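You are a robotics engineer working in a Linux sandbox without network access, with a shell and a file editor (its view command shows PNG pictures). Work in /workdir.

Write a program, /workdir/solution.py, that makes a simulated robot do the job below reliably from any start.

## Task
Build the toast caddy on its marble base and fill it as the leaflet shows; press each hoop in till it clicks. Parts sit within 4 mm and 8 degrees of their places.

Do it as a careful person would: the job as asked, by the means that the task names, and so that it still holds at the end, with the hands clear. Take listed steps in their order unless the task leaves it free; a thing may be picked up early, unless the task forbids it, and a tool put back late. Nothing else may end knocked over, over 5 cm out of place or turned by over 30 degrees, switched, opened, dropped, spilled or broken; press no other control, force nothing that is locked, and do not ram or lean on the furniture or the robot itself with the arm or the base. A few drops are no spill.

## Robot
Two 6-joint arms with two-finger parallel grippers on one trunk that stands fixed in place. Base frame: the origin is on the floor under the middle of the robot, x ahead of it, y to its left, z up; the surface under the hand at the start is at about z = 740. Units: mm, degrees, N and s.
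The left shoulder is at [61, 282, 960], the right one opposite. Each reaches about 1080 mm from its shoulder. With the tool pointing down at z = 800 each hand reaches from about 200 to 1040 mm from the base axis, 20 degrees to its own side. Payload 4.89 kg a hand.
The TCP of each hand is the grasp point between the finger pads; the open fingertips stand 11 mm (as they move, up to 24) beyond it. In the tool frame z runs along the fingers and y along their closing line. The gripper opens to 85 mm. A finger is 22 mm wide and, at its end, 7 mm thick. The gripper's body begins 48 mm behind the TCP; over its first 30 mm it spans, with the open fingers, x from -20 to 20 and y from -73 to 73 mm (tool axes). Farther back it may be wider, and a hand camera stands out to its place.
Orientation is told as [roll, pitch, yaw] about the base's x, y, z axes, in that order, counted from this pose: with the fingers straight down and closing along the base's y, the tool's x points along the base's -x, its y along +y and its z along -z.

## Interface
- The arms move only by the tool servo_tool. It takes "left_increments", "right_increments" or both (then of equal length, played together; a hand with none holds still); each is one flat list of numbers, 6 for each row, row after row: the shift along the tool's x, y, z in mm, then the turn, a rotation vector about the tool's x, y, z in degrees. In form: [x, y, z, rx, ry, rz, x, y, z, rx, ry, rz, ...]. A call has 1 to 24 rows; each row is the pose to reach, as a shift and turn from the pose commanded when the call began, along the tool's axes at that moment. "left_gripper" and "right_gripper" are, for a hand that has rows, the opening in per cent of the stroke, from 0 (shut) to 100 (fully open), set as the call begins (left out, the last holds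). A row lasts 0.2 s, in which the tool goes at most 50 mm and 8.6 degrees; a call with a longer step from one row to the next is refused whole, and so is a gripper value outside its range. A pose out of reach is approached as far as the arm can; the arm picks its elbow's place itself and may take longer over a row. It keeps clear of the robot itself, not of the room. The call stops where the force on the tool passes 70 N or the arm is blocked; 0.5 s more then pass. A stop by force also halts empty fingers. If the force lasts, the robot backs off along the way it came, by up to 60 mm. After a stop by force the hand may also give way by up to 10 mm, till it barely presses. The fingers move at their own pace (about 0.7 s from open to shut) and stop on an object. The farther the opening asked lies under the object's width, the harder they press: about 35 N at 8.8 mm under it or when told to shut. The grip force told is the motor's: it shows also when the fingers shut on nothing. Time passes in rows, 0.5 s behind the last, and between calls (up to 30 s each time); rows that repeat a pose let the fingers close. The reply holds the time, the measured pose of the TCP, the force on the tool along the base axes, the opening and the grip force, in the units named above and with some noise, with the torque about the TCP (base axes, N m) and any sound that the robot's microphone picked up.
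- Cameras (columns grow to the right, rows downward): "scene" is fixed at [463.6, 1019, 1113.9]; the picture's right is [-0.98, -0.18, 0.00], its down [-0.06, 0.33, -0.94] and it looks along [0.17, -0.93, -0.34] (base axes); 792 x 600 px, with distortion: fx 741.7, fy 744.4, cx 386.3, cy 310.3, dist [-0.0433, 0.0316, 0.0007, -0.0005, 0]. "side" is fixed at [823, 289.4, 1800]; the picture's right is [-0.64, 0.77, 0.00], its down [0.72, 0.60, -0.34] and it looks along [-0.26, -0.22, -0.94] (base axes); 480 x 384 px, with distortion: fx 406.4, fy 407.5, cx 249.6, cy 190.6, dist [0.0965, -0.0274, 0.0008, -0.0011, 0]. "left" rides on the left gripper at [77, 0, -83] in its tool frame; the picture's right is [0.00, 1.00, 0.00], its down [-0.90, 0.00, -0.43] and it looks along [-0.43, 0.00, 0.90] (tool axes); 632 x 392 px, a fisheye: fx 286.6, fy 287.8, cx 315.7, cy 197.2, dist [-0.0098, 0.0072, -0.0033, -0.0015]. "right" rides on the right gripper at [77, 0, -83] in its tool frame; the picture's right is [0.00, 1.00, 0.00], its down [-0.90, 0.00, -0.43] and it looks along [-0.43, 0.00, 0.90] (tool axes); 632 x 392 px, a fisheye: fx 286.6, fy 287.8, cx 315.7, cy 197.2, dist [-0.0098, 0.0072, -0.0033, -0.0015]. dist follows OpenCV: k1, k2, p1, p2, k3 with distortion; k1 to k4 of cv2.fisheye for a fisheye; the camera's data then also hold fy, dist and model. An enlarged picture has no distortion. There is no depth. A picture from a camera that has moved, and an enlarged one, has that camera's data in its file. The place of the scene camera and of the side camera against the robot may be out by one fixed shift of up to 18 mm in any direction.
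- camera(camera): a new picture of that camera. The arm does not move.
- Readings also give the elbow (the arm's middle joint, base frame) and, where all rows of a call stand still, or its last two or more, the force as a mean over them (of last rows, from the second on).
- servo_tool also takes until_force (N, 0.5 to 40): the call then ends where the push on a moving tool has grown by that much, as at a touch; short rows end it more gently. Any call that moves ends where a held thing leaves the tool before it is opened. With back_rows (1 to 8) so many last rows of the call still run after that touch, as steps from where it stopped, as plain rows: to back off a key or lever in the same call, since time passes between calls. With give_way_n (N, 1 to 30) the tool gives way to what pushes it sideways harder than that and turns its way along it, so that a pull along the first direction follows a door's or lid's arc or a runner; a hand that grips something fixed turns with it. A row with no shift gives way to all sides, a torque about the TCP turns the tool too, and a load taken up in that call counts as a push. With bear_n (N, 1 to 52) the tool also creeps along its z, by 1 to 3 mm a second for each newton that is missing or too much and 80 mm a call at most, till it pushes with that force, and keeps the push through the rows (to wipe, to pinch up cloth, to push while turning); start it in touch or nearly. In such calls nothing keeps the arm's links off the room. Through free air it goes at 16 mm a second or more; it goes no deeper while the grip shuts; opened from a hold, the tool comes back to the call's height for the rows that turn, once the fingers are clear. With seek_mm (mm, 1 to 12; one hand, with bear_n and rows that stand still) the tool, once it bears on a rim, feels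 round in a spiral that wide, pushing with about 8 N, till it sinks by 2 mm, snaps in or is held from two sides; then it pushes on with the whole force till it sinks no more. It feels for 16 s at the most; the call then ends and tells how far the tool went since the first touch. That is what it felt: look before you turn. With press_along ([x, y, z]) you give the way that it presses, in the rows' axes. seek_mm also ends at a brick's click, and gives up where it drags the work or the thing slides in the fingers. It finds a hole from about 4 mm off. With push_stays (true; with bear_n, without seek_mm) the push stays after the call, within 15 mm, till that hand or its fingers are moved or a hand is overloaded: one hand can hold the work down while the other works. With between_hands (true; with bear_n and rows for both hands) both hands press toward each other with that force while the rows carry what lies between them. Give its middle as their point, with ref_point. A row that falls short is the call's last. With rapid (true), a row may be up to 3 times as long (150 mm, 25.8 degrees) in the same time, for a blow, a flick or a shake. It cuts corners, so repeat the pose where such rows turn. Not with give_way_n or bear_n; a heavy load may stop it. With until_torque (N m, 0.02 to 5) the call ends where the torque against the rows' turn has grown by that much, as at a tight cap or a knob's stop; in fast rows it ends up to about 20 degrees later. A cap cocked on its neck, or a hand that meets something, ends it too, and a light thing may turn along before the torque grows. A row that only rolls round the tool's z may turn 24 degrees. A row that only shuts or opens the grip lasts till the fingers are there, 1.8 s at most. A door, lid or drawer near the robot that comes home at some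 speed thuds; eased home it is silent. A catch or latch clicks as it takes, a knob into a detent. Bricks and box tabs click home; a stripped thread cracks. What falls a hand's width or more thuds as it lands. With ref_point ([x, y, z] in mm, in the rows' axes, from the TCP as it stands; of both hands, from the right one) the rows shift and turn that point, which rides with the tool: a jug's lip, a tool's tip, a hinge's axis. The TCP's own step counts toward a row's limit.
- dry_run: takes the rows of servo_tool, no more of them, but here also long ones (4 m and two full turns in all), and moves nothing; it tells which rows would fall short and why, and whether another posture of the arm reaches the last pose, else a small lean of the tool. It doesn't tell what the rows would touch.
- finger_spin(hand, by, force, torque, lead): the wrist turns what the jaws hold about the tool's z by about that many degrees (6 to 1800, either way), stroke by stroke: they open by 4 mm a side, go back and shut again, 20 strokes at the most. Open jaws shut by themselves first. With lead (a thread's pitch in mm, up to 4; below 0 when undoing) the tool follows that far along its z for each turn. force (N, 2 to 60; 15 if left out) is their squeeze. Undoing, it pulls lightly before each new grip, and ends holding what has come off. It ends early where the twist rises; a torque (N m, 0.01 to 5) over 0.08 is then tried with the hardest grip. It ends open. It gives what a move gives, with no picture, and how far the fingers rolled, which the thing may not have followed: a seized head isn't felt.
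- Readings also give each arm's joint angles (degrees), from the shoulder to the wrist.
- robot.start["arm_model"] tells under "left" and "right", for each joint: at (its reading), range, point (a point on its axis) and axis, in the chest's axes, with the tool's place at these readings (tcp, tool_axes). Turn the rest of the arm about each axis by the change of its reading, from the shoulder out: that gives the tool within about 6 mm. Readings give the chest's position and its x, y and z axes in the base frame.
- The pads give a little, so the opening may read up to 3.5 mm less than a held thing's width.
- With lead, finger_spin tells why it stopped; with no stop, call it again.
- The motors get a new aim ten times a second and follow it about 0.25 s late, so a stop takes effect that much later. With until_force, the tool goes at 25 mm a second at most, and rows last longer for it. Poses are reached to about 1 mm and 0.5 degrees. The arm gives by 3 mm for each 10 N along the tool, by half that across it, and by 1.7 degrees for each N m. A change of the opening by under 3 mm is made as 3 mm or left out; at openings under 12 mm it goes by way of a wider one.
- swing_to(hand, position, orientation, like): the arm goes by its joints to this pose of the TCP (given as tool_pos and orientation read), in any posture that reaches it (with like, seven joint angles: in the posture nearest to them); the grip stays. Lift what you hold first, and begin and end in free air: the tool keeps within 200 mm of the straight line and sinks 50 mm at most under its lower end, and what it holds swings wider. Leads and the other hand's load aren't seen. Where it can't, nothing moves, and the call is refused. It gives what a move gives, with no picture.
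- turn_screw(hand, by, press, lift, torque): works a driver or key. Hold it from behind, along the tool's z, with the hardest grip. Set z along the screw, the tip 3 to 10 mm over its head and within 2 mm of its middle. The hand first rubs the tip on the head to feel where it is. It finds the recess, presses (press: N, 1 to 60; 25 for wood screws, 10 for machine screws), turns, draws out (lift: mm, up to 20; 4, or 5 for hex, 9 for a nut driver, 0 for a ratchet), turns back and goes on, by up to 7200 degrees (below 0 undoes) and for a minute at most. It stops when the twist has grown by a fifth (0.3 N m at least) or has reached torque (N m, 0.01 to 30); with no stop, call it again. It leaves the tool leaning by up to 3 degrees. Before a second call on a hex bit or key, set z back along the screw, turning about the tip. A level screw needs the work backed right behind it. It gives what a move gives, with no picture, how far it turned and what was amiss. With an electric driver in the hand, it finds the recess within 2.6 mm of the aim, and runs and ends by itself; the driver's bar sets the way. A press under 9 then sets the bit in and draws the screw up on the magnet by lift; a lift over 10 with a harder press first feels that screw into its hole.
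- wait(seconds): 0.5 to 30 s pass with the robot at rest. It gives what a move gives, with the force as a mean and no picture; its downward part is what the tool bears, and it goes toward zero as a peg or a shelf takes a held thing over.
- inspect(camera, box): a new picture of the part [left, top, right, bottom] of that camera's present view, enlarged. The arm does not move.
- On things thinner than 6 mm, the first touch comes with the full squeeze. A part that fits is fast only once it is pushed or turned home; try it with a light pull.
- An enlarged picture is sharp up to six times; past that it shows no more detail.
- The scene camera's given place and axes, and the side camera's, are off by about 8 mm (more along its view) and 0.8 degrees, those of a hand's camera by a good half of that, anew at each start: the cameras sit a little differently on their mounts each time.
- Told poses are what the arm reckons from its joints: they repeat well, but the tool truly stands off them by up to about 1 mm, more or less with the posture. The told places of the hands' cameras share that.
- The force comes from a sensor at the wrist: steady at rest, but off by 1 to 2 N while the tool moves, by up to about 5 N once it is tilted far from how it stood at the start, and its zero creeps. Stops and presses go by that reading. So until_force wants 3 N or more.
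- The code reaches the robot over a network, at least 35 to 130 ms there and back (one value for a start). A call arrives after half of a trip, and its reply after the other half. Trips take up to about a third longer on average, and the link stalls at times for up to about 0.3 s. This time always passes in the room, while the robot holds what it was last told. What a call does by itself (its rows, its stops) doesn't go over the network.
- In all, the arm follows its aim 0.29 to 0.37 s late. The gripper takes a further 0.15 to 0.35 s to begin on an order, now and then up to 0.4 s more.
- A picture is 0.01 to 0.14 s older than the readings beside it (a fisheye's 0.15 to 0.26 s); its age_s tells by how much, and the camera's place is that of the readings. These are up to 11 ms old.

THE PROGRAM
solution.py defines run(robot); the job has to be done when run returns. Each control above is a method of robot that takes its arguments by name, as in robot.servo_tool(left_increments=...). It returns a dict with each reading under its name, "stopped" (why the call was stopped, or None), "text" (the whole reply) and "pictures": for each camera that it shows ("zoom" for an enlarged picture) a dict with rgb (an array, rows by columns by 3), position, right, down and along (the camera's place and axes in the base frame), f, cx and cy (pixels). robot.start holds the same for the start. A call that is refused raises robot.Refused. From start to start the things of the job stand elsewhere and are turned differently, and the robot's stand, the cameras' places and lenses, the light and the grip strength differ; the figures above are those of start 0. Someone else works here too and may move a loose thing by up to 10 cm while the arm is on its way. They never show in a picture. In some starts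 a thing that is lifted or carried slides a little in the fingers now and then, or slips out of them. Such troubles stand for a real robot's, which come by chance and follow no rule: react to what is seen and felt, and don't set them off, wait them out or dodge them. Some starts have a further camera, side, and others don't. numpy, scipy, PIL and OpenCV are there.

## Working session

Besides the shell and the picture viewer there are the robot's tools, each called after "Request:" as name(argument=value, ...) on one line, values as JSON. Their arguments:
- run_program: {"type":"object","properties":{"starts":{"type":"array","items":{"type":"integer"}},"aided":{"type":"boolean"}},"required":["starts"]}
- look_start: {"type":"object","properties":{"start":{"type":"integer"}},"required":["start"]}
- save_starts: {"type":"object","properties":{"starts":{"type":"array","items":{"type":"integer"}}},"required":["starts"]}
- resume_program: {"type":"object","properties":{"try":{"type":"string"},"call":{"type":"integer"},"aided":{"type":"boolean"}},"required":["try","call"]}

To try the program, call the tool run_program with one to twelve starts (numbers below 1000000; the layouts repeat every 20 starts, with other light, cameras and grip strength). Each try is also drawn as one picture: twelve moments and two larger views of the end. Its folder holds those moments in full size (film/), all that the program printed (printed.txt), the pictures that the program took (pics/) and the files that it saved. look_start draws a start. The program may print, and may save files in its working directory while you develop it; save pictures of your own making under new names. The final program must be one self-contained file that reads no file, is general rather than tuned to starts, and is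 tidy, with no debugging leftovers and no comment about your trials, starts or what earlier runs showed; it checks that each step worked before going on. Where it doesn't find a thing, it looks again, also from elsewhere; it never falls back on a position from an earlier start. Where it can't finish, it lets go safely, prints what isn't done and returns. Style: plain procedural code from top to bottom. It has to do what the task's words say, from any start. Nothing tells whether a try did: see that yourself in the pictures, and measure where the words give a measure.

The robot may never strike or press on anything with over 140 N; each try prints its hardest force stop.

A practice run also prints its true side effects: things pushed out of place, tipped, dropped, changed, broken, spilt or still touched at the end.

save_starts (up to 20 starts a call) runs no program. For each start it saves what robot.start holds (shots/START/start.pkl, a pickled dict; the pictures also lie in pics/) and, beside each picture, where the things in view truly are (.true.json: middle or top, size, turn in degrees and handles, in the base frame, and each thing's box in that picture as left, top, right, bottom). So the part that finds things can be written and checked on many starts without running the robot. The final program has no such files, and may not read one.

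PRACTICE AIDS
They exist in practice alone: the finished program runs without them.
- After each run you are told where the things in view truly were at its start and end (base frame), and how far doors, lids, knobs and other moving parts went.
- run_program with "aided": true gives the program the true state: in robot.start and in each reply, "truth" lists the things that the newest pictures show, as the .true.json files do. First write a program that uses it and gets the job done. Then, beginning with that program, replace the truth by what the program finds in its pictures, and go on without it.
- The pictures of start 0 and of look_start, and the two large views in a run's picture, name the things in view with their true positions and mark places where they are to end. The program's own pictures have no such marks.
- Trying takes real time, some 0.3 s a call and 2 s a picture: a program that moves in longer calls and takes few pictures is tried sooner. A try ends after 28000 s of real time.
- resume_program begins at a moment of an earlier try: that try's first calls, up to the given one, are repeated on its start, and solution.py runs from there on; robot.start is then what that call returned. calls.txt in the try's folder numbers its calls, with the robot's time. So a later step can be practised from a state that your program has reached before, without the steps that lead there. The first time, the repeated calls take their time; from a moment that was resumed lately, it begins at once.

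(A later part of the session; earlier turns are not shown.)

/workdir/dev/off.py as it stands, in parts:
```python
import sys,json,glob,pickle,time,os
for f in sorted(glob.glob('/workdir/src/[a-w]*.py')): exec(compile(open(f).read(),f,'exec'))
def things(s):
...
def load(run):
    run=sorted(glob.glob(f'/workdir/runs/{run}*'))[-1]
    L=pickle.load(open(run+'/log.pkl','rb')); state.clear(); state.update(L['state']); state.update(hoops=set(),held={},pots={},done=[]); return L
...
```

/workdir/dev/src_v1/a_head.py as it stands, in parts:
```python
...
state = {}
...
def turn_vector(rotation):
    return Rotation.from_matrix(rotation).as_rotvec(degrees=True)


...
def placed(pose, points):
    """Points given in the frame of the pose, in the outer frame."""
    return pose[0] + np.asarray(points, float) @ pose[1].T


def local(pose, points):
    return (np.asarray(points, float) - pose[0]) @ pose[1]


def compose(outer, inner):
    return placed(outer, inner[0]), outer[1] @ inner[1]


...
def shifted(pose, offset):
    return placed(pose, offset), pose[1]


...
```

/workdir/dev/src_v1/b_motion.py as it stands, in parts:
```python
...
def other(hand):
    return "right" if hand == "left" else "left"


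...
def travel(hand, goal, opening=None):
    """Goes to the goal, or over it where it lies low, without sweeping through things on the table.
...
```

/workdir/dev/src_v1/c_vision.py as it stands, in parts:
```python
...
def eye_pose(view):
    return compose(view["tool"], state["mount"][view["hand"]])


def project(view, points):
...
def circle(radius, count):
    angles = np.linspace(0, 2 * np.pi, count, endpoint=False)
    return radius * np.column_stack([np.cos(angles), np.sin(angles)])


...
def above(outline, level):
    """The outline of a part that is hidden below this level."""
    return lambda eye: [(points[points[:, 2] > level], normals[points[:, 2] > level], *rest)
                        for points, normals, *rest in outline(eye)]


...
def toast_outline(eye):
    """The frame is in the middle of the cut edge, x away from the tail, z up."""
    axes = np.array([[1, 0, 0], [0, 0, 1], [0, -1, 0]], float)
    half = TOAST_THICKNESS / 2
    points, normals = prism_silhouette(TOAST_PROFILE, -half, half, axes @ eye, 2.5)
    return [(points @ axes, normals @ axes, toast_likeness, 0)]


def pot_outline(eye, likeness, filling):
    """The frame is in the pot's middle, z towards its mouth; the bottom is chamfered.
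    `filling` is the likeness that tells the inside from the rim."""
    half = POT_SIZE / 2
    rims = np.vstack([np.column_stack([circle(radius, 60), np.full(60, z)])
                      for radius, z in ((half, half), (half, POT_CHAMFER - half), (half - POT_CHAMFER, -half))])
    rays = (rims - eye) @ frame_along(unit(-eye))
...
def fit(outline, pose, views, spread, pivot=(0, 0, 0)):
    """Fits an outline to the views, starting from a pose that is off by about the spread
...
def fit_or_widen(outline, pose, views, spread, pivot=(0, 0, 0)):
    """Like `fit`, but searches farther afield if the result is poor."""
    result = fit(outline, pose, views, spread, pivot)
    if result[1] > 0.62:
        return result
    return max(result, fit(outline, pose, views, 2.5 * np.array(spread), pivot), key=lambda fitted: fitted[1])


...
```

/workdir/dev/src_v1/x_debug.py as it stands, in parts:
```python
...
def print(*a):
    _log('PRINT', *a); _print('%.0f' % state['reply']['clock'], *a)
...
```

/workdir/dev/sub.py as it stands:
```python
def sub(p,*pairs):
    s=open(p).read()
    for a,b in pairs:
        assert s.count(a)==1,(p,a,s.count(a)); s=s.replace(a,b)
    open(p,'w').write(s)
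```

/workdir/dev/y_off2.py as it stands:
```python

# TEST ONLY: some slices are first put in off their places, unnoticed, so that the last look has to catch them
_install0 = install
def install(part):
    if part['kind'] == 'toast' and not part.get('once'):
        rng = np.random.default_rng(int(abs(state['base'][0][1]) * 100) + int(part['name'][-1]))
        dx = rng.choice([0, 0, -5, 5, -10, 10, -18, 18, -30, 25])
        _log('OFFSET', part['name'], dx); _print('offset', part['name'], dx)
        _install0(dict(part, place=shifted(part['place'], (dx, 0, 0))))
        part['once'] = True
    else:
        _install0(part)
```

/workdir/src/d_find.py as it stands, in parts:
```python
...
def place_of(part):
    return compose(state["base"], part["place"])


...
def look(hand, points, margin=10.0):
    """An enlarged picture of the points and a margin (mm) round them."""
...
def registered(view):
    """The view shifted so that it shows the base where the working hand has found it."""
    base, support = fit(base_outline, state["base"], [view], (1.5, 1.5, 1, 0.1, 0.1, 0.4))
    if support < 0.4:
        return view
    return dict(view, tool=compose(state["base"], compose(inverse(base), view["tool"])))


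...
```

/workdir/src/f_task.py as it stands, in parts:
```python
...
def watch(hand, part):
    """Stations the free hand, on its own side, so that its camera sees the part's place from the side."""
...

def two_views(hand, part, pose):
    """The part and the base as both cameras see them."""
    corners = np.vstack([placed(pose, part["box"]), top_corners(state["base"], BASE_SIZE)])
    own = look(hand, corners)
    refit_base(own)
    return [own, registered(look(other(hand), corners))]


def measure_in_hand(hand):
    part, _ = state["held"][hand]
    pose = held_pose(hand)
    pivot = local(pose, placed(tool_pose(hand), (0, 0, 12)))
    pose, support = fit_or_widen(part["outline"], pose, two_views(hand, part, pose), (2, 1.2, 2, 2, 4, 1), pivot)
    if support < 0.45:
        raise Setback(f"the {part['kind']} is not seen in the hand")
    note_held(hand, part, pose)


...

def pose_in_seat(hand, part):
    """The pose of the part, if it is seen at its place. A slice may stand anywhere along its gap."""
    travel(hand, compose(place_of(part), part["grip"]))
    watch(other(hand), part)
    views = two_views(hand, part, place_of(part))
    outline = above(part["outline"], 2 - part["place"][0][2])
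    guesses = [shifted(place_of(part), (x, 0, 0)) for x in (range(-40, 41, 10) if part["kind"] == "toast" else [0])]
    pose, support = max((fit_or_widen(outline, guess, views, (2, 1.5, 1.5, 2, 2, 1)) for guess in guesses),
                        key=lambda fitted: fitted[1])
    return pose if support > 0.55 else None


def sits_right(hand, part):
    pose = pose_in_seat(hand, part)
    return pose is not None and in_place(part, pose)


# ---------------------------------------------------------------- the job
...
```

```bash
cd /workdir && ls src && cat > dev/seatstat.py <<'E'
# best toast fit of each pose_in_seat call against the truth
import sys,glob,pickle,numpy as np
np.set_printoptions(precision=1,suppress=True,linewidth=200)
rows=[]
for run in sorted(sum([glob.glob('/workdir/runs/'+a+'*') for a in sys.argv[2:]],[])):
    L=pickle.load(open(run+'/log.pkl','rb')); G={}
    for f in L['fits']:
        v=L['views'][f['views'][0][0]]
        if f['outline'][0]=='toast_outline' and 'pose_in_seat' in v['by']: G.setdefault(v['id'],[]).append(f)
    for k,fs in G.items():
        v=L['views'][k]; f=max(fs,key=lambda f:f['support']); p,R=f['pose']; c=p+R@[0,0,38]
        T=[t for t in v['truth'] if 'toast' in t['name']]; t=min(T,key=lambda t:np.linalg.norm(c-t['centre']))
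        b=[t for t in v['truth'] if 'marble' in t['name']][0]; a=np.radians(b['yaw']); B=np.array([[np.cos(a),-np.sin(a),0],[np.sin(a),np.cos(a),0],[0,0,1]])
        tp=(np.array(t['centre'])-b['centre'])@B; i=int(np.argmin(abs(tp[1]-np.array([36,12,-12,-36])))); tp-=[0,[36,12,-12,-36][i],49]
        g=fs[len(fs)//2]['guess']; g0=np.mean([q['guess'][0] for q in (fs[0],fs[-1])],0)
        meas=(c-g0-[0,0,38])@B
        second=max([q['support'] for q in fs if np.linalg.norm(q['pose'][0]-p)>3] or [0])
        n=sum(abs(t['centre'][2]-800)<3 for t in T)
        rows.append([int(run.split('start')[1]),v['call'],i+1,n,v['hand']=='left',f['support']*100,second*100,*meas,*tp,*((c-t['centre'])@B)])
rows=np.array(rows,float); e=rows[:,-3:]
print(len(rows),'err mean',e.mean(0),'std',e.std(0),'max',abs(e).max(0),'support min/mean',rows[:,5].min(),rows[:,5].mean(),'min lead',(rows[:,5]-rows[:,6]).min())
print('start call slice n left sup 2nd | measured | true | err')
sel=eval(sys.argv[1]); print(rows[sel])
E
python3 dev/seatstat.py "((rows[:,0]==160)&(rows[:,2]==2))|((rows[:,0]==171)&(rows[:,2]==2))|(abs(e).max(1)>2.2)|(rows[:,5]<62)" 041; python3 dev/final.py 041
```

```text
a_head.py
b_motion.py
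c_vision.py
d_find.py
e_grip.py
f_task.py
x_debug.py
155 err mean [-0.5 -0.2  0.2] std [1.7 0.5 0.9] max [8.4 1.8 5.1] support min/mean 63.415648434369565 83.93931377297035 min lead 1.248938653280213
start call slice n left sup 2nd | measured | true | err
[[160.  263.    2.    2.    0.   93.8  76.6   0.4  -0.6   0.   25.2  -0.2   0.   -0.4   0.3   0. ]
 [160.  327.    2.    4.    1.   72.6  70.7  27.   -0.1  -1.6  25.2  -0.2   0.    2.2  -0.1  -1.6]
 [160.  331.    3.    4.    1.   64.4  63.1 -38.1   1.5  -5.1 -29.3   0.9   0.   -8.4   0.5  -5.1]
 [160.  362.    2.    4.    1.   79.3  71.4  27.3  -0.1  -1.   25.2  -0.2   0.    2.3   0.1  -1. ]
 [160.  381.    2.    4.    1.   77.6  68.   -3.    0.2   1.4  -0.8  -0.    0.   -1.7   0.1   1.4]
 [160.  409.    3.    4.    1.   80.8  76.6  -2.4  -0.7   0.9   0.9  -1.    0.   -3.2   0.3   1. ]
 [160.  450.    2.    4.    1.   83.7  71.8  -4.    0.4   0.7  -0.8  -0.    0.   -2.9   0.2   0.7]
 [160.  454.    3.    4.    1.   82.5  79.1  -2.8  -0.5   1.    0.9  -1.    0.   -3.4   0.4   1. ]
 [160.  462.    2.    4.    1.   82.7  70.2  -3.5   0.4   0.7  -0.8  -0.    0.   -2.6   0.3   0.7]
 [160.  484.    2.    4.    1.   81.6  75.2  -3.6   0.2   1.    0.2   0.    0.   -3.4   0.2   1. ]
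 [160.  490.    2.    4.    1.   80.7  74.7  -3.8   0.1   1.    0.2   0.    0.   -3.8  -0.    1. ]
 [160.  511.    2.    4.    1.   82.2  76.   -3.5  -0.    1.2   0.2   0.    0.   -3.2  -0.1   1.2]
 [160.  517.    2.    4.    1.   82.9  75.4  -3.3  -0.1   1.1   0.2   0.    0.   -3.1  -0.3   1.1]
 [160.  539.    2.    4.    1.   78.1  70.2  -2.6   1.4   0.7   0.1   1.    0.   -2.4   0.    0.7]
 [160.  557.    3.    4.    1.   80.8  75.2  -2.7  -0.5   1.    0.9  -1.    0.   -3.3   0.2   1. ]
 [160.  565.    2.    4.    1.   81.5  72.   -2.5   1.4   0.8   0.1   1.    0.   -2.    0.2   0.8]
 [161.  369.    2.    4.    0.   73.8  69.   -1.6   1.8   0.5   0.5   2.    0.   -2.8  -0.    0.3]
 [161.  391.    3.    4.    0.   86.1  74.2  -2.3   0.5   1.   -0.4   1.    0.   -2.5  -0.5   0.9]
 [161.  415.    2.    4.    0.   81.6  72.3  -1.4   1.6   1.    0.5   2.    0.   -2.7  -0.1   0.9]
 [161.  419.    3.    4.    0.   85.2  73.6  -2.2   0.2   1.   -0.4   1.    0.   -2.5  -0.4   0.9]
 [162.  346.    3.    4.    0.   83.9  72.9  15.6  -0.1   1.5  17.6  -0.6   0.   -2.6  -0.3   1.9]
 [166.  311.    3.    4.    0.   75.4  73.1   1.2   0.    3.6   5.6   0.2   0.   -4.6  -1.1   3.1]
 [166.  341.    1.    4.    1.   79.   76.4  -2.   -0.5   2.3   1.4   0.1   0.   -3.5  -0.9   1.8]
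 [166.  416.    3.    4.    0.   85.1  75.1  -2.5   0.8   0.9  -0.3   1.    0.   -2.2  -0.8   0.4]
 [169.  321.    2.    4.    1.   70.6  68.1   0.9   0.6   2.9  -0.2   1.6   0.    0.3  -0.4   3. ]
 [169.  379.    4.    4.    1.   76.5  71.1 -22.1   0.5   2.4 -18.9   0.4   0.   -4.    0.6   2.5]
 [170.  364.    2.    4.    1.   84.5  74.6  -1.6   0.3  -0.3   0.7   0.1   0.   -2.2   0.5  -0.7]
 [171.  254.    2.    2.    0.   83.   69.2   0.4   0.4   0.2  18.2   1.8   0.    0.8  -1.5  -0. ]
 [171.  318.    2.    4.    1.   71.   68.8  18.8   0.8   0.1  18.2   1.8   0.    2.2  -0.5  -0.2]
 [171.  322.    3.    4.    1.   69.6  68.2   5.4   0.9  -0.7   0.3   1.6   0.    6.6  -0.1  -1. ]
 [171.  326.    4.    4.    1.   78.7  63.5  25.7  -0.2   0.1  24.6   0.4   0.    2.5   0.1  -0.2]
 [171.  355.    2.    4.    1.   78.1  75.4  20.4   0.8  -1.3  18.2   1.8   0.    3.9  -0.4  -1.6]
 [171.  374.    2.    4.    1.   81.9  63.   -3.8   0.5  -0.2  -2.7   1.1   0.    0.5   0.2  -0.4]
 [171.  380.    2.    4.    1.   82.4  63.8  -3.6   0.5  -0.1  -2.7   1.1   0.    0.3  -0.5  -0.4]
 [171.  402.    2.    4.    1.   82.3  69.3  -2.9   0.1   0.6  -0.8   0.6   0.   -0.7   0.2   0.4]
 [171.  447.    2.    4.    1.   78.8  70.2  -1.8   0.3   1.2  -0.8   0.6   0.    0.5   0.1   1. ]]
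toast 32 mean [-0.3   0.39] std [0.87 0.76] max 2.2 [[-2.2, 0.6, 3.0, 169.0], [-1.6, 1.3, 0.0, 169.0], [0.5, 2.0, 1.0, 161.0]]
  y by slice [np.float64(0.15), np.float64(0.81), np.float64(0.19), np.float64(0.41)]
hoop 40 mean [0.07 0.05] std [0.29 0.28] max 0.9 [[-0.4, 0.8, 4.0, 171.0], [0.8, -0.0, 3.0, 162.0], [0.2, 0.8, 1.0, 166.0]]
pot 16 mean [ 0.09 -0.01] std [0.67 0.64] max 1.5 [[-1.1, 1.1, 0.0, 161.0], [1.0, -1.0, 0.0, 163.0], [0.9, -1.0, 0.0, 162.0]]
```

```bash
cd /workdir && cat > dev/t_seat.py <<'E'
import sys,glob,pickle,numpy as np,cv2
from multiprocessing import Pool
np.set_printoptions(precision=2,suppress=True,linewidth=200)
exec(''.join(open(f).read() for f in sorted(glob.glob('/workdir/src/[a-w]*.py'))))
def cases(runs):
    out=[]
    for run in sorted(sum([glob.glob('/workdir/runs/'+a+'*') for a in runs],[])):
        L=pickle.load(open(run+'/log.pkl','rb')); G={}
        for f in L['fits']:
            v=L['views'][f['views'][0][0]]
            if f['outline'][0]=='toast_outline' and 'pose_in_seat' in v['by']: G.setdefault(v['id'],[]).append(f)
        for k,fs in G.items():
            f=fs[0]; v=L['views'][k]
            g=(np.mean([q['guess'][0] for q in (fs[0],fs[-1])],0),f['guess'][1]); c=placed(g,(0,0,38))
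            T=[t for t in v['truth'] if 'toast' in t['name'] and abs(t['centre'][2]-800)<3]
            t=min(T,key=lambda t:abs(local(g,t['centre'])[1]))
            out.append(dict(start=int(run.split('start')[1]),call=v['call'],guess=g,true=local(g,t['centre'])-[0,0,38],n=len(T),mount=f['mount'],bal=L['state']['balance'],
                views=[dict(L['views'][i],tool=tool) for i,tool in f['views']]))
    return out
def load(c):
    state['mount']=c['mount']; V=[]
    for v in c['views']:
        rgb=cv2.imdecode(v['jpg'],1); V.append(dict(v,rgb=rgb,image=cv2.GaussianBlur(rgb*c['bal'][v['hand']],(0,0),0.7)))
    return V
def report(name,C,R):
    e=np.array([local(c['guess'],placed(r[0],(0,0,38)))-[0,0,38]-c['true'] for c,r in zip(C,R)]); s=np.array([r[1] for r in R]); n=np.array([c['n'] for c in C])
    for lab,m in (('all',n>0),('four',n==4)):
        print('%-22s %-4s'%(name,lab),m.sum(),'mean',e[m].mean(0),'std',e[m].std(0),'max',abs(e[m]).max(0),'sup',s[m].min().round(2),s[m].mean().round(2))
    return e,s
E
cat > dev/t_seat1.py <<'E'
exec(open('/workdir/dev/t_seat.py').read())
C=cases(['041','036','035'])
OUT=above(toast_outline,2)
def multi(out,c,V,spread):
    return max((fit(out,shifted(c['guess'],(x,0,0)),V,spread) for x in range(-40,41,10)),key=lambda r:r[1])
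def dense(eye):
    (p,n,l,k),=toast_outline(eye); end=(n[:,0]<-0.5)&(p[:,2]<8)
    rep=np.where(end,5,1); keep=np.repeat((p[:,2]>2)|end,rep)
    return [(np.repeat(p,rep,0)[keep],np.repeat(n,rep,0)[keep],l,k)]
def work(c):
    V=load(c)
    return [multi(OUT,c,V,(3,1.5,0.1,2,0.1,1)),multi(OUT,c,V[:1],(3,1.5,0.1,2,0.1,1)),multi(toast_outline,c,V[:1],(3,1.5,0.1,2,0.1,1)),multi(dense,c,V[:1],(3,1.5,0.1,2,0.1,1))]
with Pool(8) as P: R=P.map(work,C)
for i,name in enumerate(['both,z fixed','own,z fixed','own whole','own dense']): report(name,C,[r[i] for r in R])
E
nproc; time OMP_NUM_THREADS=1 OPENBLAS_NUM_THREADS=1 python3 dev/t_seat1.py
```

```text
2
both,z fixed           all  251 mean [ 0.16 -0.19 -0.04] std [1.05 0.57 0.27] max [4.31 1.72 0.85] sup 0.59 0.84
both,z fixed           four 155 mean [ 0.03 -0.19 -0.07] std [1.19 0.51 0.28] max [4.31 1.68 0.82] sup 0.59 0.82
own,z fixed            all  251 mean [-0.4  -0.17 -0.05] std [1.26 0.56 0.27] max [10.45  1.82  0.83] sup 0.76 0.94
own,z fixed            four 155 mean [-0.41 -0.18 -0.09] std [1.47 0.5  0.27] max [10.45  1.66  0.82] sup 0.76 0.95
own whole              all  251 mean [-0.34 -0.19 -0.05] std [0.71 0.56 0.27] max [1.92 1.75 0.83] sup 0.74 0.94
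own whole              four 155 mean [-0.32 -0.19 -0.09] std [0.78 0.5  0.27] max [1.92 1.63 0.82] sup 0.74 0.95
own dense              all  251 mean [-0.36 -0.19 -0.05] std [0.71 0.56 0.27] max [2.06 1.78 0.83] sup 0.73 0.95
own dense              four 155 mean [-0.35 -0.2  -0.09] std [0.78 0.5  0.27] max [2.06 1.65 0.8 ] sup 0.73 0.95
real	1m38.841s
user	3m9.712s
sys	0m2.290s
```

```bash
cd /workdir && cat > dev/t_seat2.py <<'E'
exec(open('/workdir/dev/t_seat.py').read())
C=cases(['041','036','035','031'])
SP=(3,1.5,0.1,2,0.1,1)
def work(c):
    V=load(c)[:1]
    F=[fit(toast_outline,shifted(c['guess'],(x,0,0)),V,SP) for x in range(-40,41,10)]
    b=max(F,key=lambda r:r[1]); sec=max([r[1] for r in F if np.linalg.norm(r[0][0]-b[0][0])>3] or [0])
    emp=max(fit(toast_outline,shifted(c['guess'],(x,-24,0)),V,SP)[1] for x in (-20,0,20)) if c['n']<4 and c['call']<400 else 0
    return b[0],b[1],sec,emp,turn_vector(c['guess'][1].T@b[0][1])
with Pool(2) as P: R=P.map(work,C)
e,s=report('own whole',C,R); lead=s-np.array([r[2] for r in R]); emp=np.array([r[3] for r in R]); rot=np.array([r[4] for r in R])
print('lead',np.sort(lead)[:12],np.median(lead)); print('empty',np.sort(emp)[-10:]); print('rot',rot.mean(0),rot.std(0),abs(rot).max(0))
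for i in np.argsort(lead)[:6]: print(C[i]['start'],C[i]['call'],C[i]['true'],e[i],s[i],lead[i])
E
time OMP_NUM_THREADS=1 OPENBLAS_NUM_THREADS=1 python3 dev/t_seat2.py
```

```text
own whole              all  304 mean [-0.33 -0.15 -0.05] std [0.69 0.58 0.26] max [1.92 1.75 0.83] sup 0.74 0.94
own whole              four 166 mean [-0.31 -0.19 -0.09] std [0.77 0.49 0.26] max [1.92 1.63 0.82] sup 0.74 0.95
lead [0.   0.02 0.02 0.05 0.05 0.06 0.06 0.07 0.08 0.08 0.08 0.08] 0.11479258552301302
empty [0.46 0.46 0.46 0.46 0.46 0.46 0.47 0.47 0.48 0.48]
rot [-0.32 -0.01 -0.23] [0.36 0.   0.4 ] [2.47 0.02 1.18]
124 262 [0.34 1.77 0.39] [-1.   -0.17 -0.4 ] 0.7937461705578227 0.0027614255322732095
124 400 [-9.09  1.69  0.15] [-0.11 -0.33 -0.15] 0.743477165211823 0.017151503687836023
125 378 [-9.02  1.9  -0.22] [-0.54  0.04  0.21] 0.8490721494615538 0.02297213206641635
162 321 [17.84  1.41 -0.41] [-1.31 -0.95  0.39] 0.9536919323164285 0.04951109303535661
160 331 [-29.7   1.   -0. ] [0.4  0.59 0.01] 0.8170345592604566 0.052551108513926414
146 289 [-0.86  1.    0.21] [ 0.47 -0.44 -0.21] 0.8656670255682891 0.06116858532778868
real	0m31.173s
user	0m58.119s
sys	0m0.612s
```

```bash
cd /workdir && cat > dev/t_seat3.py <<'E'
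exec(open('/workdir/dev/t_seat.py').read())
C=cases(['041','036','035','031'])
SP=(3,1.5,0.1,2,0.1,1)
def dense(eye):
    (p,n,l,k),=toast_outline(eye); rep=np.where(abs(n[:,1])<0.7,4,1)
    return [(np.repeat(p,rep,0),np.repeat(n,rep,0),l,k)]
def work(c):
    V=load(c)[:1]
    F=[fit(dense,shifted(c['guess'],(x,0,0)),V,SP) for x in range(-40,41,10)]
    b=max(F,key=lambda r:r[1]); sec=max([r[1] for r in F if np.linalg.norm(r[0][0]-b[0][0])>3] or [0])
    emp=max(fit(dense,shifted(c['guess'],(x,-24,0)),V,SP)[1] for x in (-20,0,20)) if c['n']<4 and c['call']<400 else 0
    return b[0],b[1],sec,emp,turn_vector(c['guess'][1].T@b[0][1])
with Pool(2) as P: R=P.map(work,C)
e,s=report('dense',C,R); lead=s-np.array([r[2] for r in R]); emp=np.array([r[3] for r in R]); rot=np.array([r[4] for r in R])
print('lead',np.sort(lead)[:12],np.median(lead)); print('empty',np.sort(emp)[-10:]); print('rot',rot.mean(0),rot.std(0),abs(rot).max(0))
tiles=[]
for i in np.argsort(lead)[:4]:
    print(C[i]['start'],C[i]['call'],C[i]['true'],e[i],s[i],lead[i])
    v=load(C[i])[0]; im=v['rgb'][...,::-1].copy(); p=toast_outline(local(R[i][0],eye_pose(v)[0]))[0][0]
    for q in project(v,placed(R[i][0],p)): cv2.circle(im,tuple(np.rint(q).astype(int).tolist()),1,(0,255,0),-1)
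    tiles.append(cv2.resize(im,(640,640)))
cv2.imwrite('v/a.png',np.vstack([np.hstack(tiles[:2]),np.hstack(tiles[2:])]))
E
time OMP_NUM_THREADS=1 OPENBLAS_NUM_THREADS=1 python3 dev/t_seat3.py
```

```text
dense                  all  304 mean [-0.21 -0.15 -0.03] std [0.69 0.59 0.26] max [2.01 1.85 0.88] sup 0.76 0.95
dense                  four 166 mean [-0.18 -0.2  -0.06] std [0.77 0.49 0.27] max [2.01 1.61 0.86] sup 0.76 0.95
lead [0.08 0.11 0.12 0.14 0.15 0.16 0.16 0.17 0.17 0.18 0.18 0.18] 0.2386103808557578
empty [0.41 0.41 0.41 0.42 0.42 0.42 0.42 0.42 0.42 0.44]
rot [-0.34 -0.01 -0.24] [0.37 0.01 0.39] [2.53 0.03 1.17]
124 262 [0.34 1.77 0.39] [-0.78 -0.2  -0.38] 0.8190919371812823 0.07679013588859929
160 331 [-29.7   1.   -0. ] [0.44 0.58 0.03] 0.8494092761255457 0.11259804517333061
170 346 [-29.28  -1.12   0.42] [ 0.06  0.13 -0.38] 0.9463442912057565 0.12042548245547868
170 311 [-29.37  -1.19   0.42] [ 0.16  0.22 -0.42] 0.9311898059183877 0.1428642916946986
real	0m34.879s
user	1m5.735s
sys	0m0.547s
```

View /workdir/v/a.png

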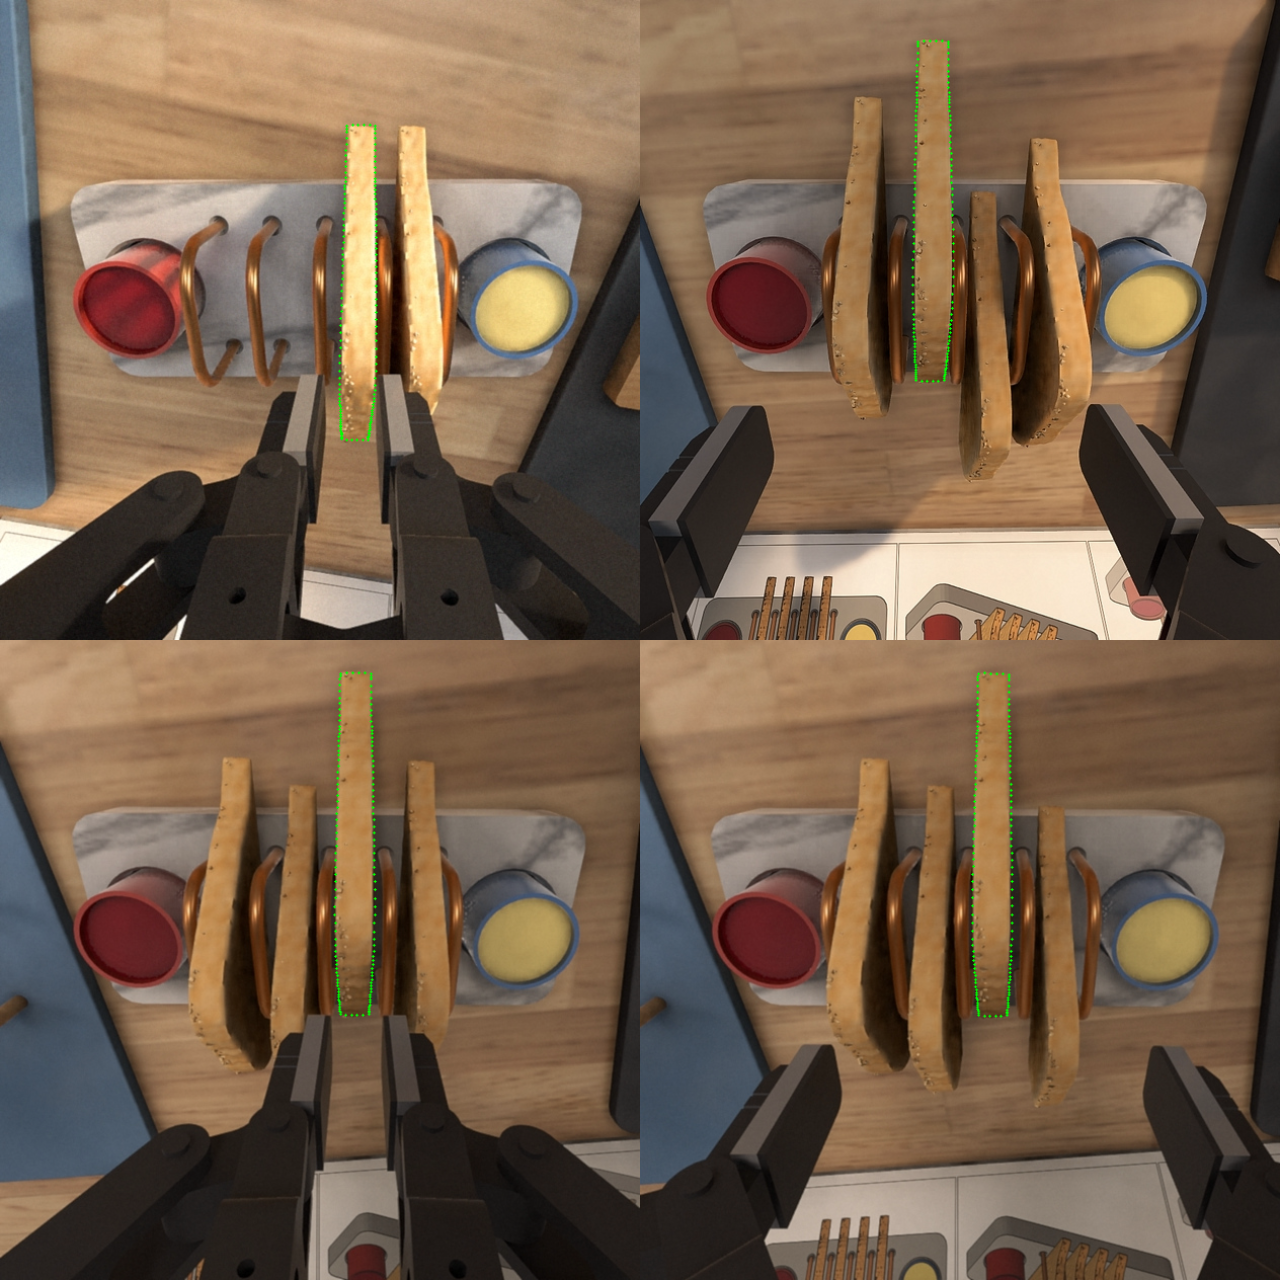

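```bash
cd /workdir && python3 - <<'E'
exec(open('dev/sub.py').read())
sub('src/c_vision.py',
('''    return [(points @ axes, normals @ axes, toast_likeness, 0)]
''','''    return [(points @ axes, normals @ axes, toast_likeness, 0)]


def toast_edge_on(eye):
    """The outline of a slice seen edge-on; its short ends count fourfold, as they alone tell where it is lengthwise."""
    [(points, normals, *rest)] = toast_outline(eye)
    repeats = np.where(abs(normals[:, 1]) < 0.7, 4, 1)
    return [(np.repeat(points, repeats, axis=0), np.repeat(normals, repeats, axis=0), *rest)]
'''))
s=open('src/f_task.py').read()
a=s.index('def pose_in_seat'); b=s.index('def sits_right')
s=s[:a]+'''def pose_in_seat(hand, part):
    """The pose of the part, if it is seen at its place.
    A slice may stand anywhere along its gap; it is measured from above alone, since other slices hide its sides."""
    travel(hand, compose(place_of(part), part["grip"]))
    if part["kind"] == "toast":
        views = views_of(part, place_of(part), hand)
        pose, support = max((fit(toast_edge_on, shifted(place_of(part), (x, 0, 0)), views, (3, 1.5, 0.1, 2, 0.1, 1))
                             for x in range(-40, 41, 10)), key=lambda fitted: fitted[1])
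    else:
        watch(other(hand), part)
        views = views_of(part, place_of(part), hand, other(hand))
        outline = above(part["outline"], 2 - part["place"][0][2])
        pose, support = fit_or_widen(outline, place_of(part), views, (2, 1.5, 1.5, 2, 2, 1))
    return pose if support > 0.55 else None


'''+s[b:]
open('src/f_task.py','w').write(s)
sub('src/f_task.py',
('''def two_views(hand, part, pose):
    """The part and the base as both cameras see them."""
''','''def views_of(part, pose, hand, *helpers):
    """The part and the base as the working hand sees them, and then as a helping one does."""
'''),
('''    return [own, registered(look(other(hand), corners))]
''','''    return [own] + [registered(look(helper, corners)) for helper in helpers]
'''),
('''    pose, support = fit_or_widen(part["outline"], pose, two_views(hand, part, pose), (2, 1.2, 2, 2, 4, 1), pivot)
''','''    views = views_of(part, pose, hand, other(hand))
    pose, support = fit_or_widen(part["outline"], pose, views, (2, 1.2, 2, 2, 4, 1), pivot)
'''))
E
grep -n two_views src/*.py; awk 'length>120' src/[a-w]*.py; sed -i "s/f\['outline'\]\[0\]=='toast_outline'/f['outline'][0].startswith('toast')/" dev/seatstat.py dev/t_seat.py
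cp dev/y_off2.py src/y_off2.py; ./build.sh; rm src/y_off2.py; tail -62 src/f_task.py
```

```text
1867 solution.py
    for hand in sorted(HANDS, key=lambda hand: hand in state["held"]):
        if hand not in state["held"] and opening_of(hand) < 12:
            set_opening(hand, 15.5)
        if hand in state["held"] and tool_pose(hand)[0][2] < clear_height(hand) - 32:
            with suppress(Setback):
                lift(hand, tool_pose(hand))
        if tool_pose(hand)[1][2, 2] > -0.98:
            with suppress(Setback):
                back_off(hand, 70)
                rise(hand)
            move(hand, parking(hand))
        rise(hand)


def persist(name, step, *arguments):
    """Tries a step, several times if need be. Returns whether it was done.
    A picture that nothing can be computed from counts as a setback too."""
    for attempt in range(8):
        try:
            if attempt:
                recover()
            step(*arguments)
            return True
        except (Setback, ValueError) as setback:
            print(f"{name}: {setback}")
    return False


def install_all(again):
    """Works through what is to be done, in order. Returns whether all of it went in."""
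    for part in list(state["to do"]):
        state.update({"last seen": place_of(part)[0] if again else None, "grips tried": [], "clicked": False})
        if not persist(part["name"], install, part):
            return False
        state["done"].append(state["to do"].pop(0))
    return True


def withdraw():
    recover()
    for hand in list(state["held"]):
        set_down(hand)
    for hand in HANDS:
        park(hand)


def run(robot):
    state.clear()
    state.update({"robot": robot, "reply": dict(robot.start), "table": TABLE_Z, "held": {}, "clicked": False,
                  "to do": make_parts(), "done": [], "lens": {hand: robot.start["pictures"][hand] for hand in HANDS},
                  "balance": {hand: np.ones(3, np.float32) for hand in HANDS}})
    state["mount"] = {hand: compose(inverse(tool_pose(hand)), camera_pose(state["lens"][hand])) for hand in HANDS}
    state["base"] = spot_base([make_view(hand, state["lens"][hand]) for hand in HANDS])[0]
    if all(persist(f"{hand} camera", calibrate_camera, hand) for hand in ("right", "left")):
        for again in (False, True, True, True):
            if not (state["to do"] and install_all(again) and persist("looking over the caddy", look_over)):
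                break
    persist("withdrawing", withdraw)
    if state["to do"]:
        print("Not done:", ", ".join(part["name"] for part in state["to do"]))
    else:
        print("The caddy is built and filled.")
```

Request:
run_program(starts=[160,171,164,165,167,168], aided=true)

```text
start 160: the program ran to its end; ended at 698 s after 426 calls; force stops 0; side effects: none; picture: runs/042_start160/film.png
truly, at the start (base frame, mm): marble caddy base middle [670.0, 97.0, 751.0], turned -4.0 degrees; red jam pot middle [499.0, 416.0, 762.0], turned -93.0 degrees; blue butter pot middle [599.0, 571.0, 762.0], turned -144.0 degrees; toast triangle middle [675.0, -106.0, 788.0], turned 0.0 degrees; toast triangle middle [675.0, -172.0, 788.0], turned 0.0 degrees; toast triangle middle [675.0, -238.0, 788.0], turned 0.0 degrees; toast triangle middle [675.0, -304.0, 788.0], turned 0.0 degrees; copper hoop middle [634.0, 485.0, 783.0], turned 0.0 degrees; copper hoop middle [634.0, 435.0, 783.0], turned 0.0 degrees; copper hoop middle [634.0, 385.0, 783.0], turned 0.0 degrees; copper hoop middle [634.0, 335.0, 783.0], turned 0.0 degrees; copper hoop middle [634.0, 285.0, 783.0], turned 0.0 degrees; blue cooling board middle [694.0, -205.0, 759.0], turned -90.0 degrees; black parts board middle [694.0, 385.0, 752.0], turned -90.0 degrees; napkin middle [676.0, -470.0, 763.0], its own corners [[683.0, -485.0, 741.0], [739.0, -551.0, 745.0], [752.0, -479.0, 771.0], [557.0, -383.0, 743.0]], 23% lying open; leaflet middle [959.0, 113.0, 873.0], turned -93.0 degrees
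truly, at the end (base frame, mm): marble caddy base middle [669.0, 96.0, 751.0], turned -4.0 degrees; red jam pot middle [662.0, 14.0, 768.0], turned 59.0 degrees; blue butter pot middle [675.0, 179.0, 768.0], turned 125.0 degrees; toast triangle middle [671.0, 132.0, 800.0], turned -4.0 degrees; toast triangle middle [669.0, 107.0, 800.0], turned -4.0 degrees; toast triangle middle [667.0, 85.0, 800.0], turned -4.0 degrees; toast triangle middle [665.0, 61.0, 800.0], turned -4.0 degrees; copper hoop middle [666.0, 49.0, 779.0], turned -4.0 degrees; copper hoop middle [667.0, 73.0, 779.0], turned -4.0 degrees; copper hoop middle [669.0, 96.0, 779.0], turned -4.0 degrees; copper hoop middle [671.0, 120.0, 779.0], turned -4.0 degrees; copper hoop middle [673.0, 144.0, 779.0], turned -4.0 degrees; napkin middle [676.0, -470.0, 763.0], its own corners [[683.0, -485.0, 741.0], [739.0, -551.0, 745.0], [752.0, -479.0, 771.0], [557.0, -383.0, 743.0]], 23% lying open; black parts board middle [694.0, 385.0, 752.0], turned -90.0 degrees
offset slice 1 -18
offset slice 2 -18
offset slice 3 25
offset slice 4 -5
536 slice 1: no longer in its place
538 slice 2: no longer in its place
540 slice 3: no longer in its place
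542 slice 4: no longer in its place
698 The caddy is built and filled.

start 171: the program ran to its end; ended at 654 s after 420 calls; force stops 0; side effects: none; picture: runs/042_start171/film.png
truly, at the start (base frame, mm): marble caddy base middle [694.0, 59.0, 751.0], turned 15.0 degrees; red jam pot middle [555.0, 106.0, 762.0], turned -89.0 degrees; blue butter pot middle [775.0, 452.0, 772.0], turned -146.0 degrees; toast triangle middle [657.0, -143.0, 788.0], turned -2.0 degrees; toast triangle middle [654.0, -209.0, 788.0], turned -2.0 degrees; toast triangle middle [651.0, -275.0, 788.0], turned -2.0 degrees; toast triangle middle [649.0, -341.0, 788.0], turned -2.0 degrees; copper hoop middle [625.0, 458.0, 783.0], turned -1.0 degrees; copper hoop middle [624.0, 408.0, 783.0], turned -1.0 degrees; copper hoop middle [623.0, 358.0, 783.0], turned -1.0 degrees; copper hoop middle [621.0, 308.0, 783.0], turned -1.0 degrees; copper hoop middle [620.0, 258.0, 783.0], turned -1.0 degrees; black parts board middle [683.0, 357.0, 752.0], turned -91.0 degrees; blue cooling board middle [672.0, -243.0, 759.0], turned -92.0 degrees; napkin middle [676.0, -520.0, 763.0], its own corners [[683.0, -535.0, 741.0], [739.0, -601.0, 745.0], [752.0, -529.0, 771.0], [557.0, -433.0, 743.0]], 23% lying open
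truly, at the end (base frame, mm): marble caddy base middle [694.0, 59.0, 751.0], turned 15.0 degrees; red jam pot middle [716.0, -21.0, 768.0], turned 16.0 degrees; blue butter pot middle [673.0, 140.0, 768.0], turned 142.0 degrees; toast triangle middle [684.0, 95.0, 800.0], turned 15.0 degrees; toast triangle middle [690.0, 71.0, 800.0], turned 15.0 degrees; toast triangle middle [697.0, 47.0, 800.0], turned 15.0 degrees; toast triangle middle [702.0, 25.0, 800.0], turned 15.0 degrees; copper hoop middle [707.0, 13.0, 779.0], turned 15.0 degrees; copper hoop middle [701.0, 36.0, 779.0], turned 15.0 degrees; copper hoop middle [694.0, 59.0, 779.0], turned 15.0 degrees; copper hoop middle [688.0, 82.0, 779.0], turned 15.0 degrees; copper hoop middle [682.0, 105.0, 779.0], turned 15.0 degrees; napkin middle [676.0, -520.0, 763.0], its own corners [[683.0, -535.0, 741.0], [739.0, -601.0, 745.0], [752.0, -529.0, 771.0], [557.0, -433.0, 743.0]], 23% lying open; black parts board middle [683.0, 357.0, 752.0], turned -91.0 degrees; blue cooling board middle [672.0, -243.0, 759.0], turned -92.0 degrees
offset slice 1 25
offset slice 2 -30
offset slice 3 -10
offset slice 4 25
501 slice 1: no longer in its place
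503 slice 2: no longer in its place
504 slice 3: no longer in its place
506 slice 4: no longer in its place
654 The caddy is built and filled.

start 164: the program ran to its end; ended at 690 s after 437 calls; force stops 0; side effects: none; picture: runs/042_start164/film.png
truly, at the start (base frame, mm): marble caddy base middle [645.0, -5.0, 751.0], turned 11.0 degrees; red jam pot middle [501.0, 173.0, 762.0], turned 91.0 degrees; blue butter pot middle [529.0, 256.0, 768.0], turned 83.0 degrees; toast triangle middle [665.0, -202.0, 788.0], turned -3.0 degrees; toast triangle middle [661.0, -268.0, 788.0], turned -3.0 degrees; toast triangle middle [657.0, -334.0, 788.0], turned -3.0 degrees; toast triangle middle [653.0, -399.0, 788.0], turned -3.0 degrees; copper hoop middle [634.0, 385.0, 783.0], turned 0.0 degrees; copper hoop middle [634.0, 335.0, 783.0], turned 0.0 degrees; copper hoop middle [634.0, 285.0, 783.0], turned 0.0 degrees; copper hoop middle [634.0, 235.0, 783.0], turned 0.0 degrees; copper hoop middle [634.0, 185.0, 783.0], turned 0.0 degrees; black parts board middle [694.0, 285.0, 752.0], turned -90.0 degrees; blue cooling board middle [678.0, -302.0, 759.0], turned -93.0 degrees; napkin middle [677.0, -570.0, 763.0], its own corners [[683.0, -585.0, 741.0], [740.0, -651.0, 745.0], [752.0, -579.0, 771.0], [557.0, -483.0, 743.0]], 23% lying open; leaflet middle [959.0, 6.0, 873.0], turned -93.0 degrees
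truly, at the end (base frame, mm): marble caddy base middle [645.0, -5.0, 751.0], turned 11.0 degrees; red jam pot middle [661.0, -86.0, 768.0], turned -178.0 degrees; blue butter pot middle [629.0, 77.0, 768.0], turned -7.0 degrees; toast triangle middle [639.0, 31.0, 800.0], turned 11.0 degrees; toast triangle middle [643.0, 6.0, 800.0], turned 11.0 degrees; toast triangle middle [645.0, -17.0, 800.0], turned 11.0 degrees; toast triangle middle [650.0, -41.0, 800.0], turned 11.0 degrees; copper hoop middle [654.0, -52.0, 779.0], turned 11.0 degrees; copper hoop middle [650.0, -29.0, 779.0], turned 11.0 degrees; copper hoop middle [645.0, -5.0, 779.0], turned 11.0 degrees; copper hoop middle [641.0, 19.0, 779.0], turned 11.0 degrees; copper hoop middle [636.0, 42.0, 779.0], turned 12.0 degrees; napkin middle [677.0, -570.0, 763.0], its own corners [[683.0, -585.0, 741.0], [740.0, -651.0, 745.0], [752.0, -579.0, 771.0], [557.0, -483.0, 743.0]], 23% lying open; blue cooling board middle [678.0, -302.0, 759.0], turned -93.0 degrees; black parts board middle [694.0, 285.0, 752.0], turned -90.0 degrees
offset slice 1 -5
offset slice 2 18
offset slice 3 -5
offset slice 4 -5
518 slice 1: no longer in its place
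519 slice 2: no longer in its place
528 slice 3: no longer in its place
529 slice 4: no longer in its place
690 The caddy is built and filled.

start 165: the program ran to its end; ended at 675 s after 424 calls; force stops 0; side effects: none; picture: runs/042_start165/film.png
truly, at the start (base frame, mm): marble caddy base middle [648.0, -54.0, 751.0], turned -2.0 degrees; red jam pot middle [533.0, -30.0, 762.0], turned 81.0 degrees; blue butter pot middle [603.0, 404.0, 767.0], turned 153.0 degrees; toast triangle middle [610.0, -249.0, 788.0], turned -4.0 degrees; toast triangle middle [605.0, -315.0, 788.0], turned -4.0 degrees; toast triangle middle [600.0, -380.0, 788.0], turned -4.0 degrees; toast triangle middle [596.0, -446.0, 788.0], turned -4.0 degrees; copper hoop middle [584.0, 335.0, 783.0], turned 0.0 degrees; copper hoop middle [584.0, 285.0, 783.0], turned 0.0 degrees; copper hoop middle [584.0, 235.0, 783.0], turned 0.0 degrees; copper hoop middle [584.0, 185.0, 783.0], turned 0.0 degrees; copper hoop middle [584.0, 135.0, 783.0], turned 0.0 degrees; blue cooling board middle [622.0, -349.0, 759.0], turned -94.0 degrees; napkin middle [627.0, -620.0, 763.0], its own corners [[633.0, -635.0, 741.0], [690.0, -701.0, 745.0], [702.0, -629.0, 771.0], [507.0, -533.0, 743.0]], 23% lying open; black parts board middle [644.0, 235.0, 752.0], turned -90.0 degrees
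truly, at the end (base frame, mm): marble caddy base middle [648.0, -54.0, 751.0], turned -2.0 degrees; red jam pot middle [644.0, -138.0, 768.0], turned 169.0 degrees; blue butter pot middle [652.0, 28.0, 768.0], turned 61.0 degrees; toast triangle middle [650.0, -18.0, 800.0], turned -2.0 degrees; toast triangle middle [648.0, -41.0, 800.0], turned -2.0 degrees; toast triangle middle [647.0, -67.0, 800.0], turned -2.0 degrees; toast triangle middle [647.0, -92.0, 800.0], turned -2.0 degrees; copper hoop middle [646.0, -102.0, 779.0], turned -2.0 degrees; copper hoop middle [647.0, -78.0, 779.0], turned -3.0 degrees; copper hoop middle [648.0, -54.0, 779.0], turned -2.0 degrees; copper hoop middle [649.0, -31.0, 779.0], turned -3.0 degrees; copper hoop middle [650.0, -7.0, 779.0], turned -2.0 degrees; napkin middle [627.0, -620.0, 763.0], its own corners [[633.0, -635.0, 741.0], [690.0, -701.0, 745.0], [702.0, -629.0, 771.0], [507.0, -533.0, 743.0]], 23% lying open; blue cooling board middle [622.0, -349.0, 759.0], turned -94.0 degrees; black parts board middle [644.0, 235.0, 752.0], turned -90.0 degrees
offset slice 1 25
offset slice 2 25
offset slice 3 10
offset slice 4 -18
517 slice 1: no longer in its place
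519 slice 2: no longer in its place
521 slice 3: no longer in its place
522 slice 4: no longer in its place
675 The caddy is built and filled.

start 167: the program ran to its end; ended at 719 s after 446 calls; force stops 0; side effects: none; picture: runs/042_start167/film.png
truly, at the start (base frame, mm): marble caddy base middle [675.0, 37.0, 751.0], turned 8.0 degrees; red jam pot middle [720.0, 389.0, 772.0], turned 104.0 degrees; blue butter pot middle [600.0, 519.0, 762.0], turned -23.0 degrees; toast triangle middle [675.0, -156.0, 788.0], turned 0.0 degrees; toast triangle middle [675.0, -222.0, 788.0], turned 0.0 degrees; toast triangle middle [675.0, -288.0, 788.0], turned 0.0 degrees; toast triangle middle [675.0, -354.0, 788.0], turned 0.0 degrees; copper hoop middle [634.0, 435.0, 783.0], turned 0.0 degrees; copper hoop middle [634.0, 385.0, 783.0], turned 0.0 degrees; copper hoop middle [634.0, 335.0, 783.0], turned 0.0 degrees; copper hoop middle [634.0, 285.0, 783.0], turned 0.0 degrees; copper hoop middle [634.0, 235.0, 783.0], turned 0.0 degrees; black parts board middle [694.0, 335.0, 752.0], turned -90.0 degrees; blue cooling board middle [694.0, -255.0, 759.0], turned -90.0 degrees; leaflet middle [958.0, 23.0, 873.0], turned -87.0 degrees
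truly, at the end (base frame, mm): marble caddy base middle [675.0, 37.0, 751.0], turned 8.0 degrees; red jam pot middle [687.0, -45.0, 768.0], turned -158.0 degrees; blue butter pot middle [663.0, 120.0, 768.0], turned -106.0 degrees; toast triangle middle [669.0, 74.0, 800.0], turned 8.0 degrees; toast triangle middle [673.0, 49.0, 800.0], turned 8.0 degrees; toast triangle middle [676.0, 25.0, 800.0], turned 9.0 degrees; toast triangle middle [680.0, 2.0, 800.0], turned 8.0 degrees; copper hoop middle [682.0, -10.0, 779.0], turned 8.0 degrees; copper hoop middle [679.0, 13.0, 779.0], turned 9.0 degrees; copper hoop middle [675.0, 37.0, 779.0], turned 9.0 degrees; copper hoop middle [672.0, 61.0, 779.0], turned 9.0 degrees; copper hoop middle [668.0, 85.0, 779.0], turned 9.0 degrees; napkin middle [676.0, -520.0, 763.0], its own corners [[683.0, -535.0, 741.0], [739.0, -601.0, 745.0], [752.0, -529.0, 771.0], [557.0, -433.0, 743.0]], 23% lying open; black parts board middle [694.0, 335.0, 752.0], turned -90.0 degrees; blue cooling board middle [694.0, -255.0, 759.0], turned -90.0 degrees
38 left camera: the views of the base disagree
offset slice 1 0
offset slice 2 -10
offset slice 3 5
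offset slice 4 10
529 slice 2: no longer in its place
531 slice 3: no longer in its place
533 slice 4: no longer in its place
619 slice 3: no longer in its place
654 slice 3: no longer in its place
719 The caddy is built and filled.

start 168: the program ran to its end; ended at 726 s after 440 calls; force stops 0; side effects: none; picture: runs/042_start168/film.png
truly, at the start (base frame, mm): marble caddy base middle [578.0, 147.0, 751.0], turned -8.0 degrees; red jam pot middle [465.0, 259.0, 762.0], turned -28.0 degrees; blue butter pot middle [463.0, 535.0, 772.0], turned 177.0 degrees; toast triangle middle [560.0, -59.0, 788.0], turned 0.0 degrees; toast triangle middle [560.0, -125.0, 788.0], turned 0.0 degrees; toast triangle middle [559.0, -191.0, 788.0], turned 0.0 degrees; toast triangle middle [559.0, -257.0, 788.0], turned 0.0 degrees; copper hoop middle [534.0, 535.0, 783.0], turned 0.0 degrees; copper hoop middle [534.0, 485.0, 783.0], turned 0.0 degrees; copper hoop middle [534.0, 435.0, 783.0], turned 0.0 degrees; copper hoop middle [534.0, 385.0, 783.0], turned 0.0 degrees; copper hoop middle [534.0, 335.0, 783.0], turned 0.0 degrees; blue cooling board middle [579.0, -158.0, 759.0], turned -90.0 degrees; black parts board middle [594.0, 435.0, 752.0], turned -90.0 degrees; napkin middle [576.0, -420.0, 763.0], its own corners [[583.0, -435.0, 741.0], [639.0, -501.0, 745.0], [652.0, -429.0, 771.0], [457.0, -333.0, 743.0]], 23% lying open
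truly, at the end (base frame, mm): marble caddy base middle [578.0, 147.0, 751.0], turned -8.0 degrees; red jam pot middle [566.0, 64.0, 768.0], turned 55.0 degrees; blue butter pot middle [589.0, 229.0, 768.0], turned 82.0 degrees; toast triangle middle [582.0, 183.0, 800.0], turned -8.0 degrees; toast triangle middle [579.0, 158.0, 800.0], turned -8.0 degrees; toast triangle middle [577.0, 135.0, 800.0], turned -8.0 degrees; toast triangle middle [572.0, 110.0, 800.0], turned -8.0 degrees; copper hoop middle [571.0, 99.0, 779.0], turned -9.0 degrees; copper hoop middle [575.0, 123.0, 779.0], turned -8.0 degrees; copper hoop middle [578.0, 147.0, 779.0], turned -8.0 degrees; copper hoop middle [581.0, 170.0, 779.0], turned -8.0 degrees; copper hoop middle [585.0, 194.0, 779.0], turned -8.0 degrees; napkin middle [576.0, -420.0, 763.0], its own corners [[583.0, -435.0, 741.0], [639.0, -501.0, 745.0], [652.0, -429.0, 771.0], [457.0, -333.0, 743.0]], 23% lying open; black parts board middle [594.0, 435.0, 752.0], turned -90.0 degrees
54 hoop 1: the hoop slipped out of the fingers
109 hoop 2: the hoop slipped out of the fingers
170 hoop 3: the hoop slipped out of the fingers
offset slice 1 -5
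offset slice 2 10
offset slice 3 0
offset slice 4 -5
590 slice 1: no longer in its place
592 slice 2: no longer in its place
595 slice 4: no longer in its place
726 The caddy is built and filled.
```

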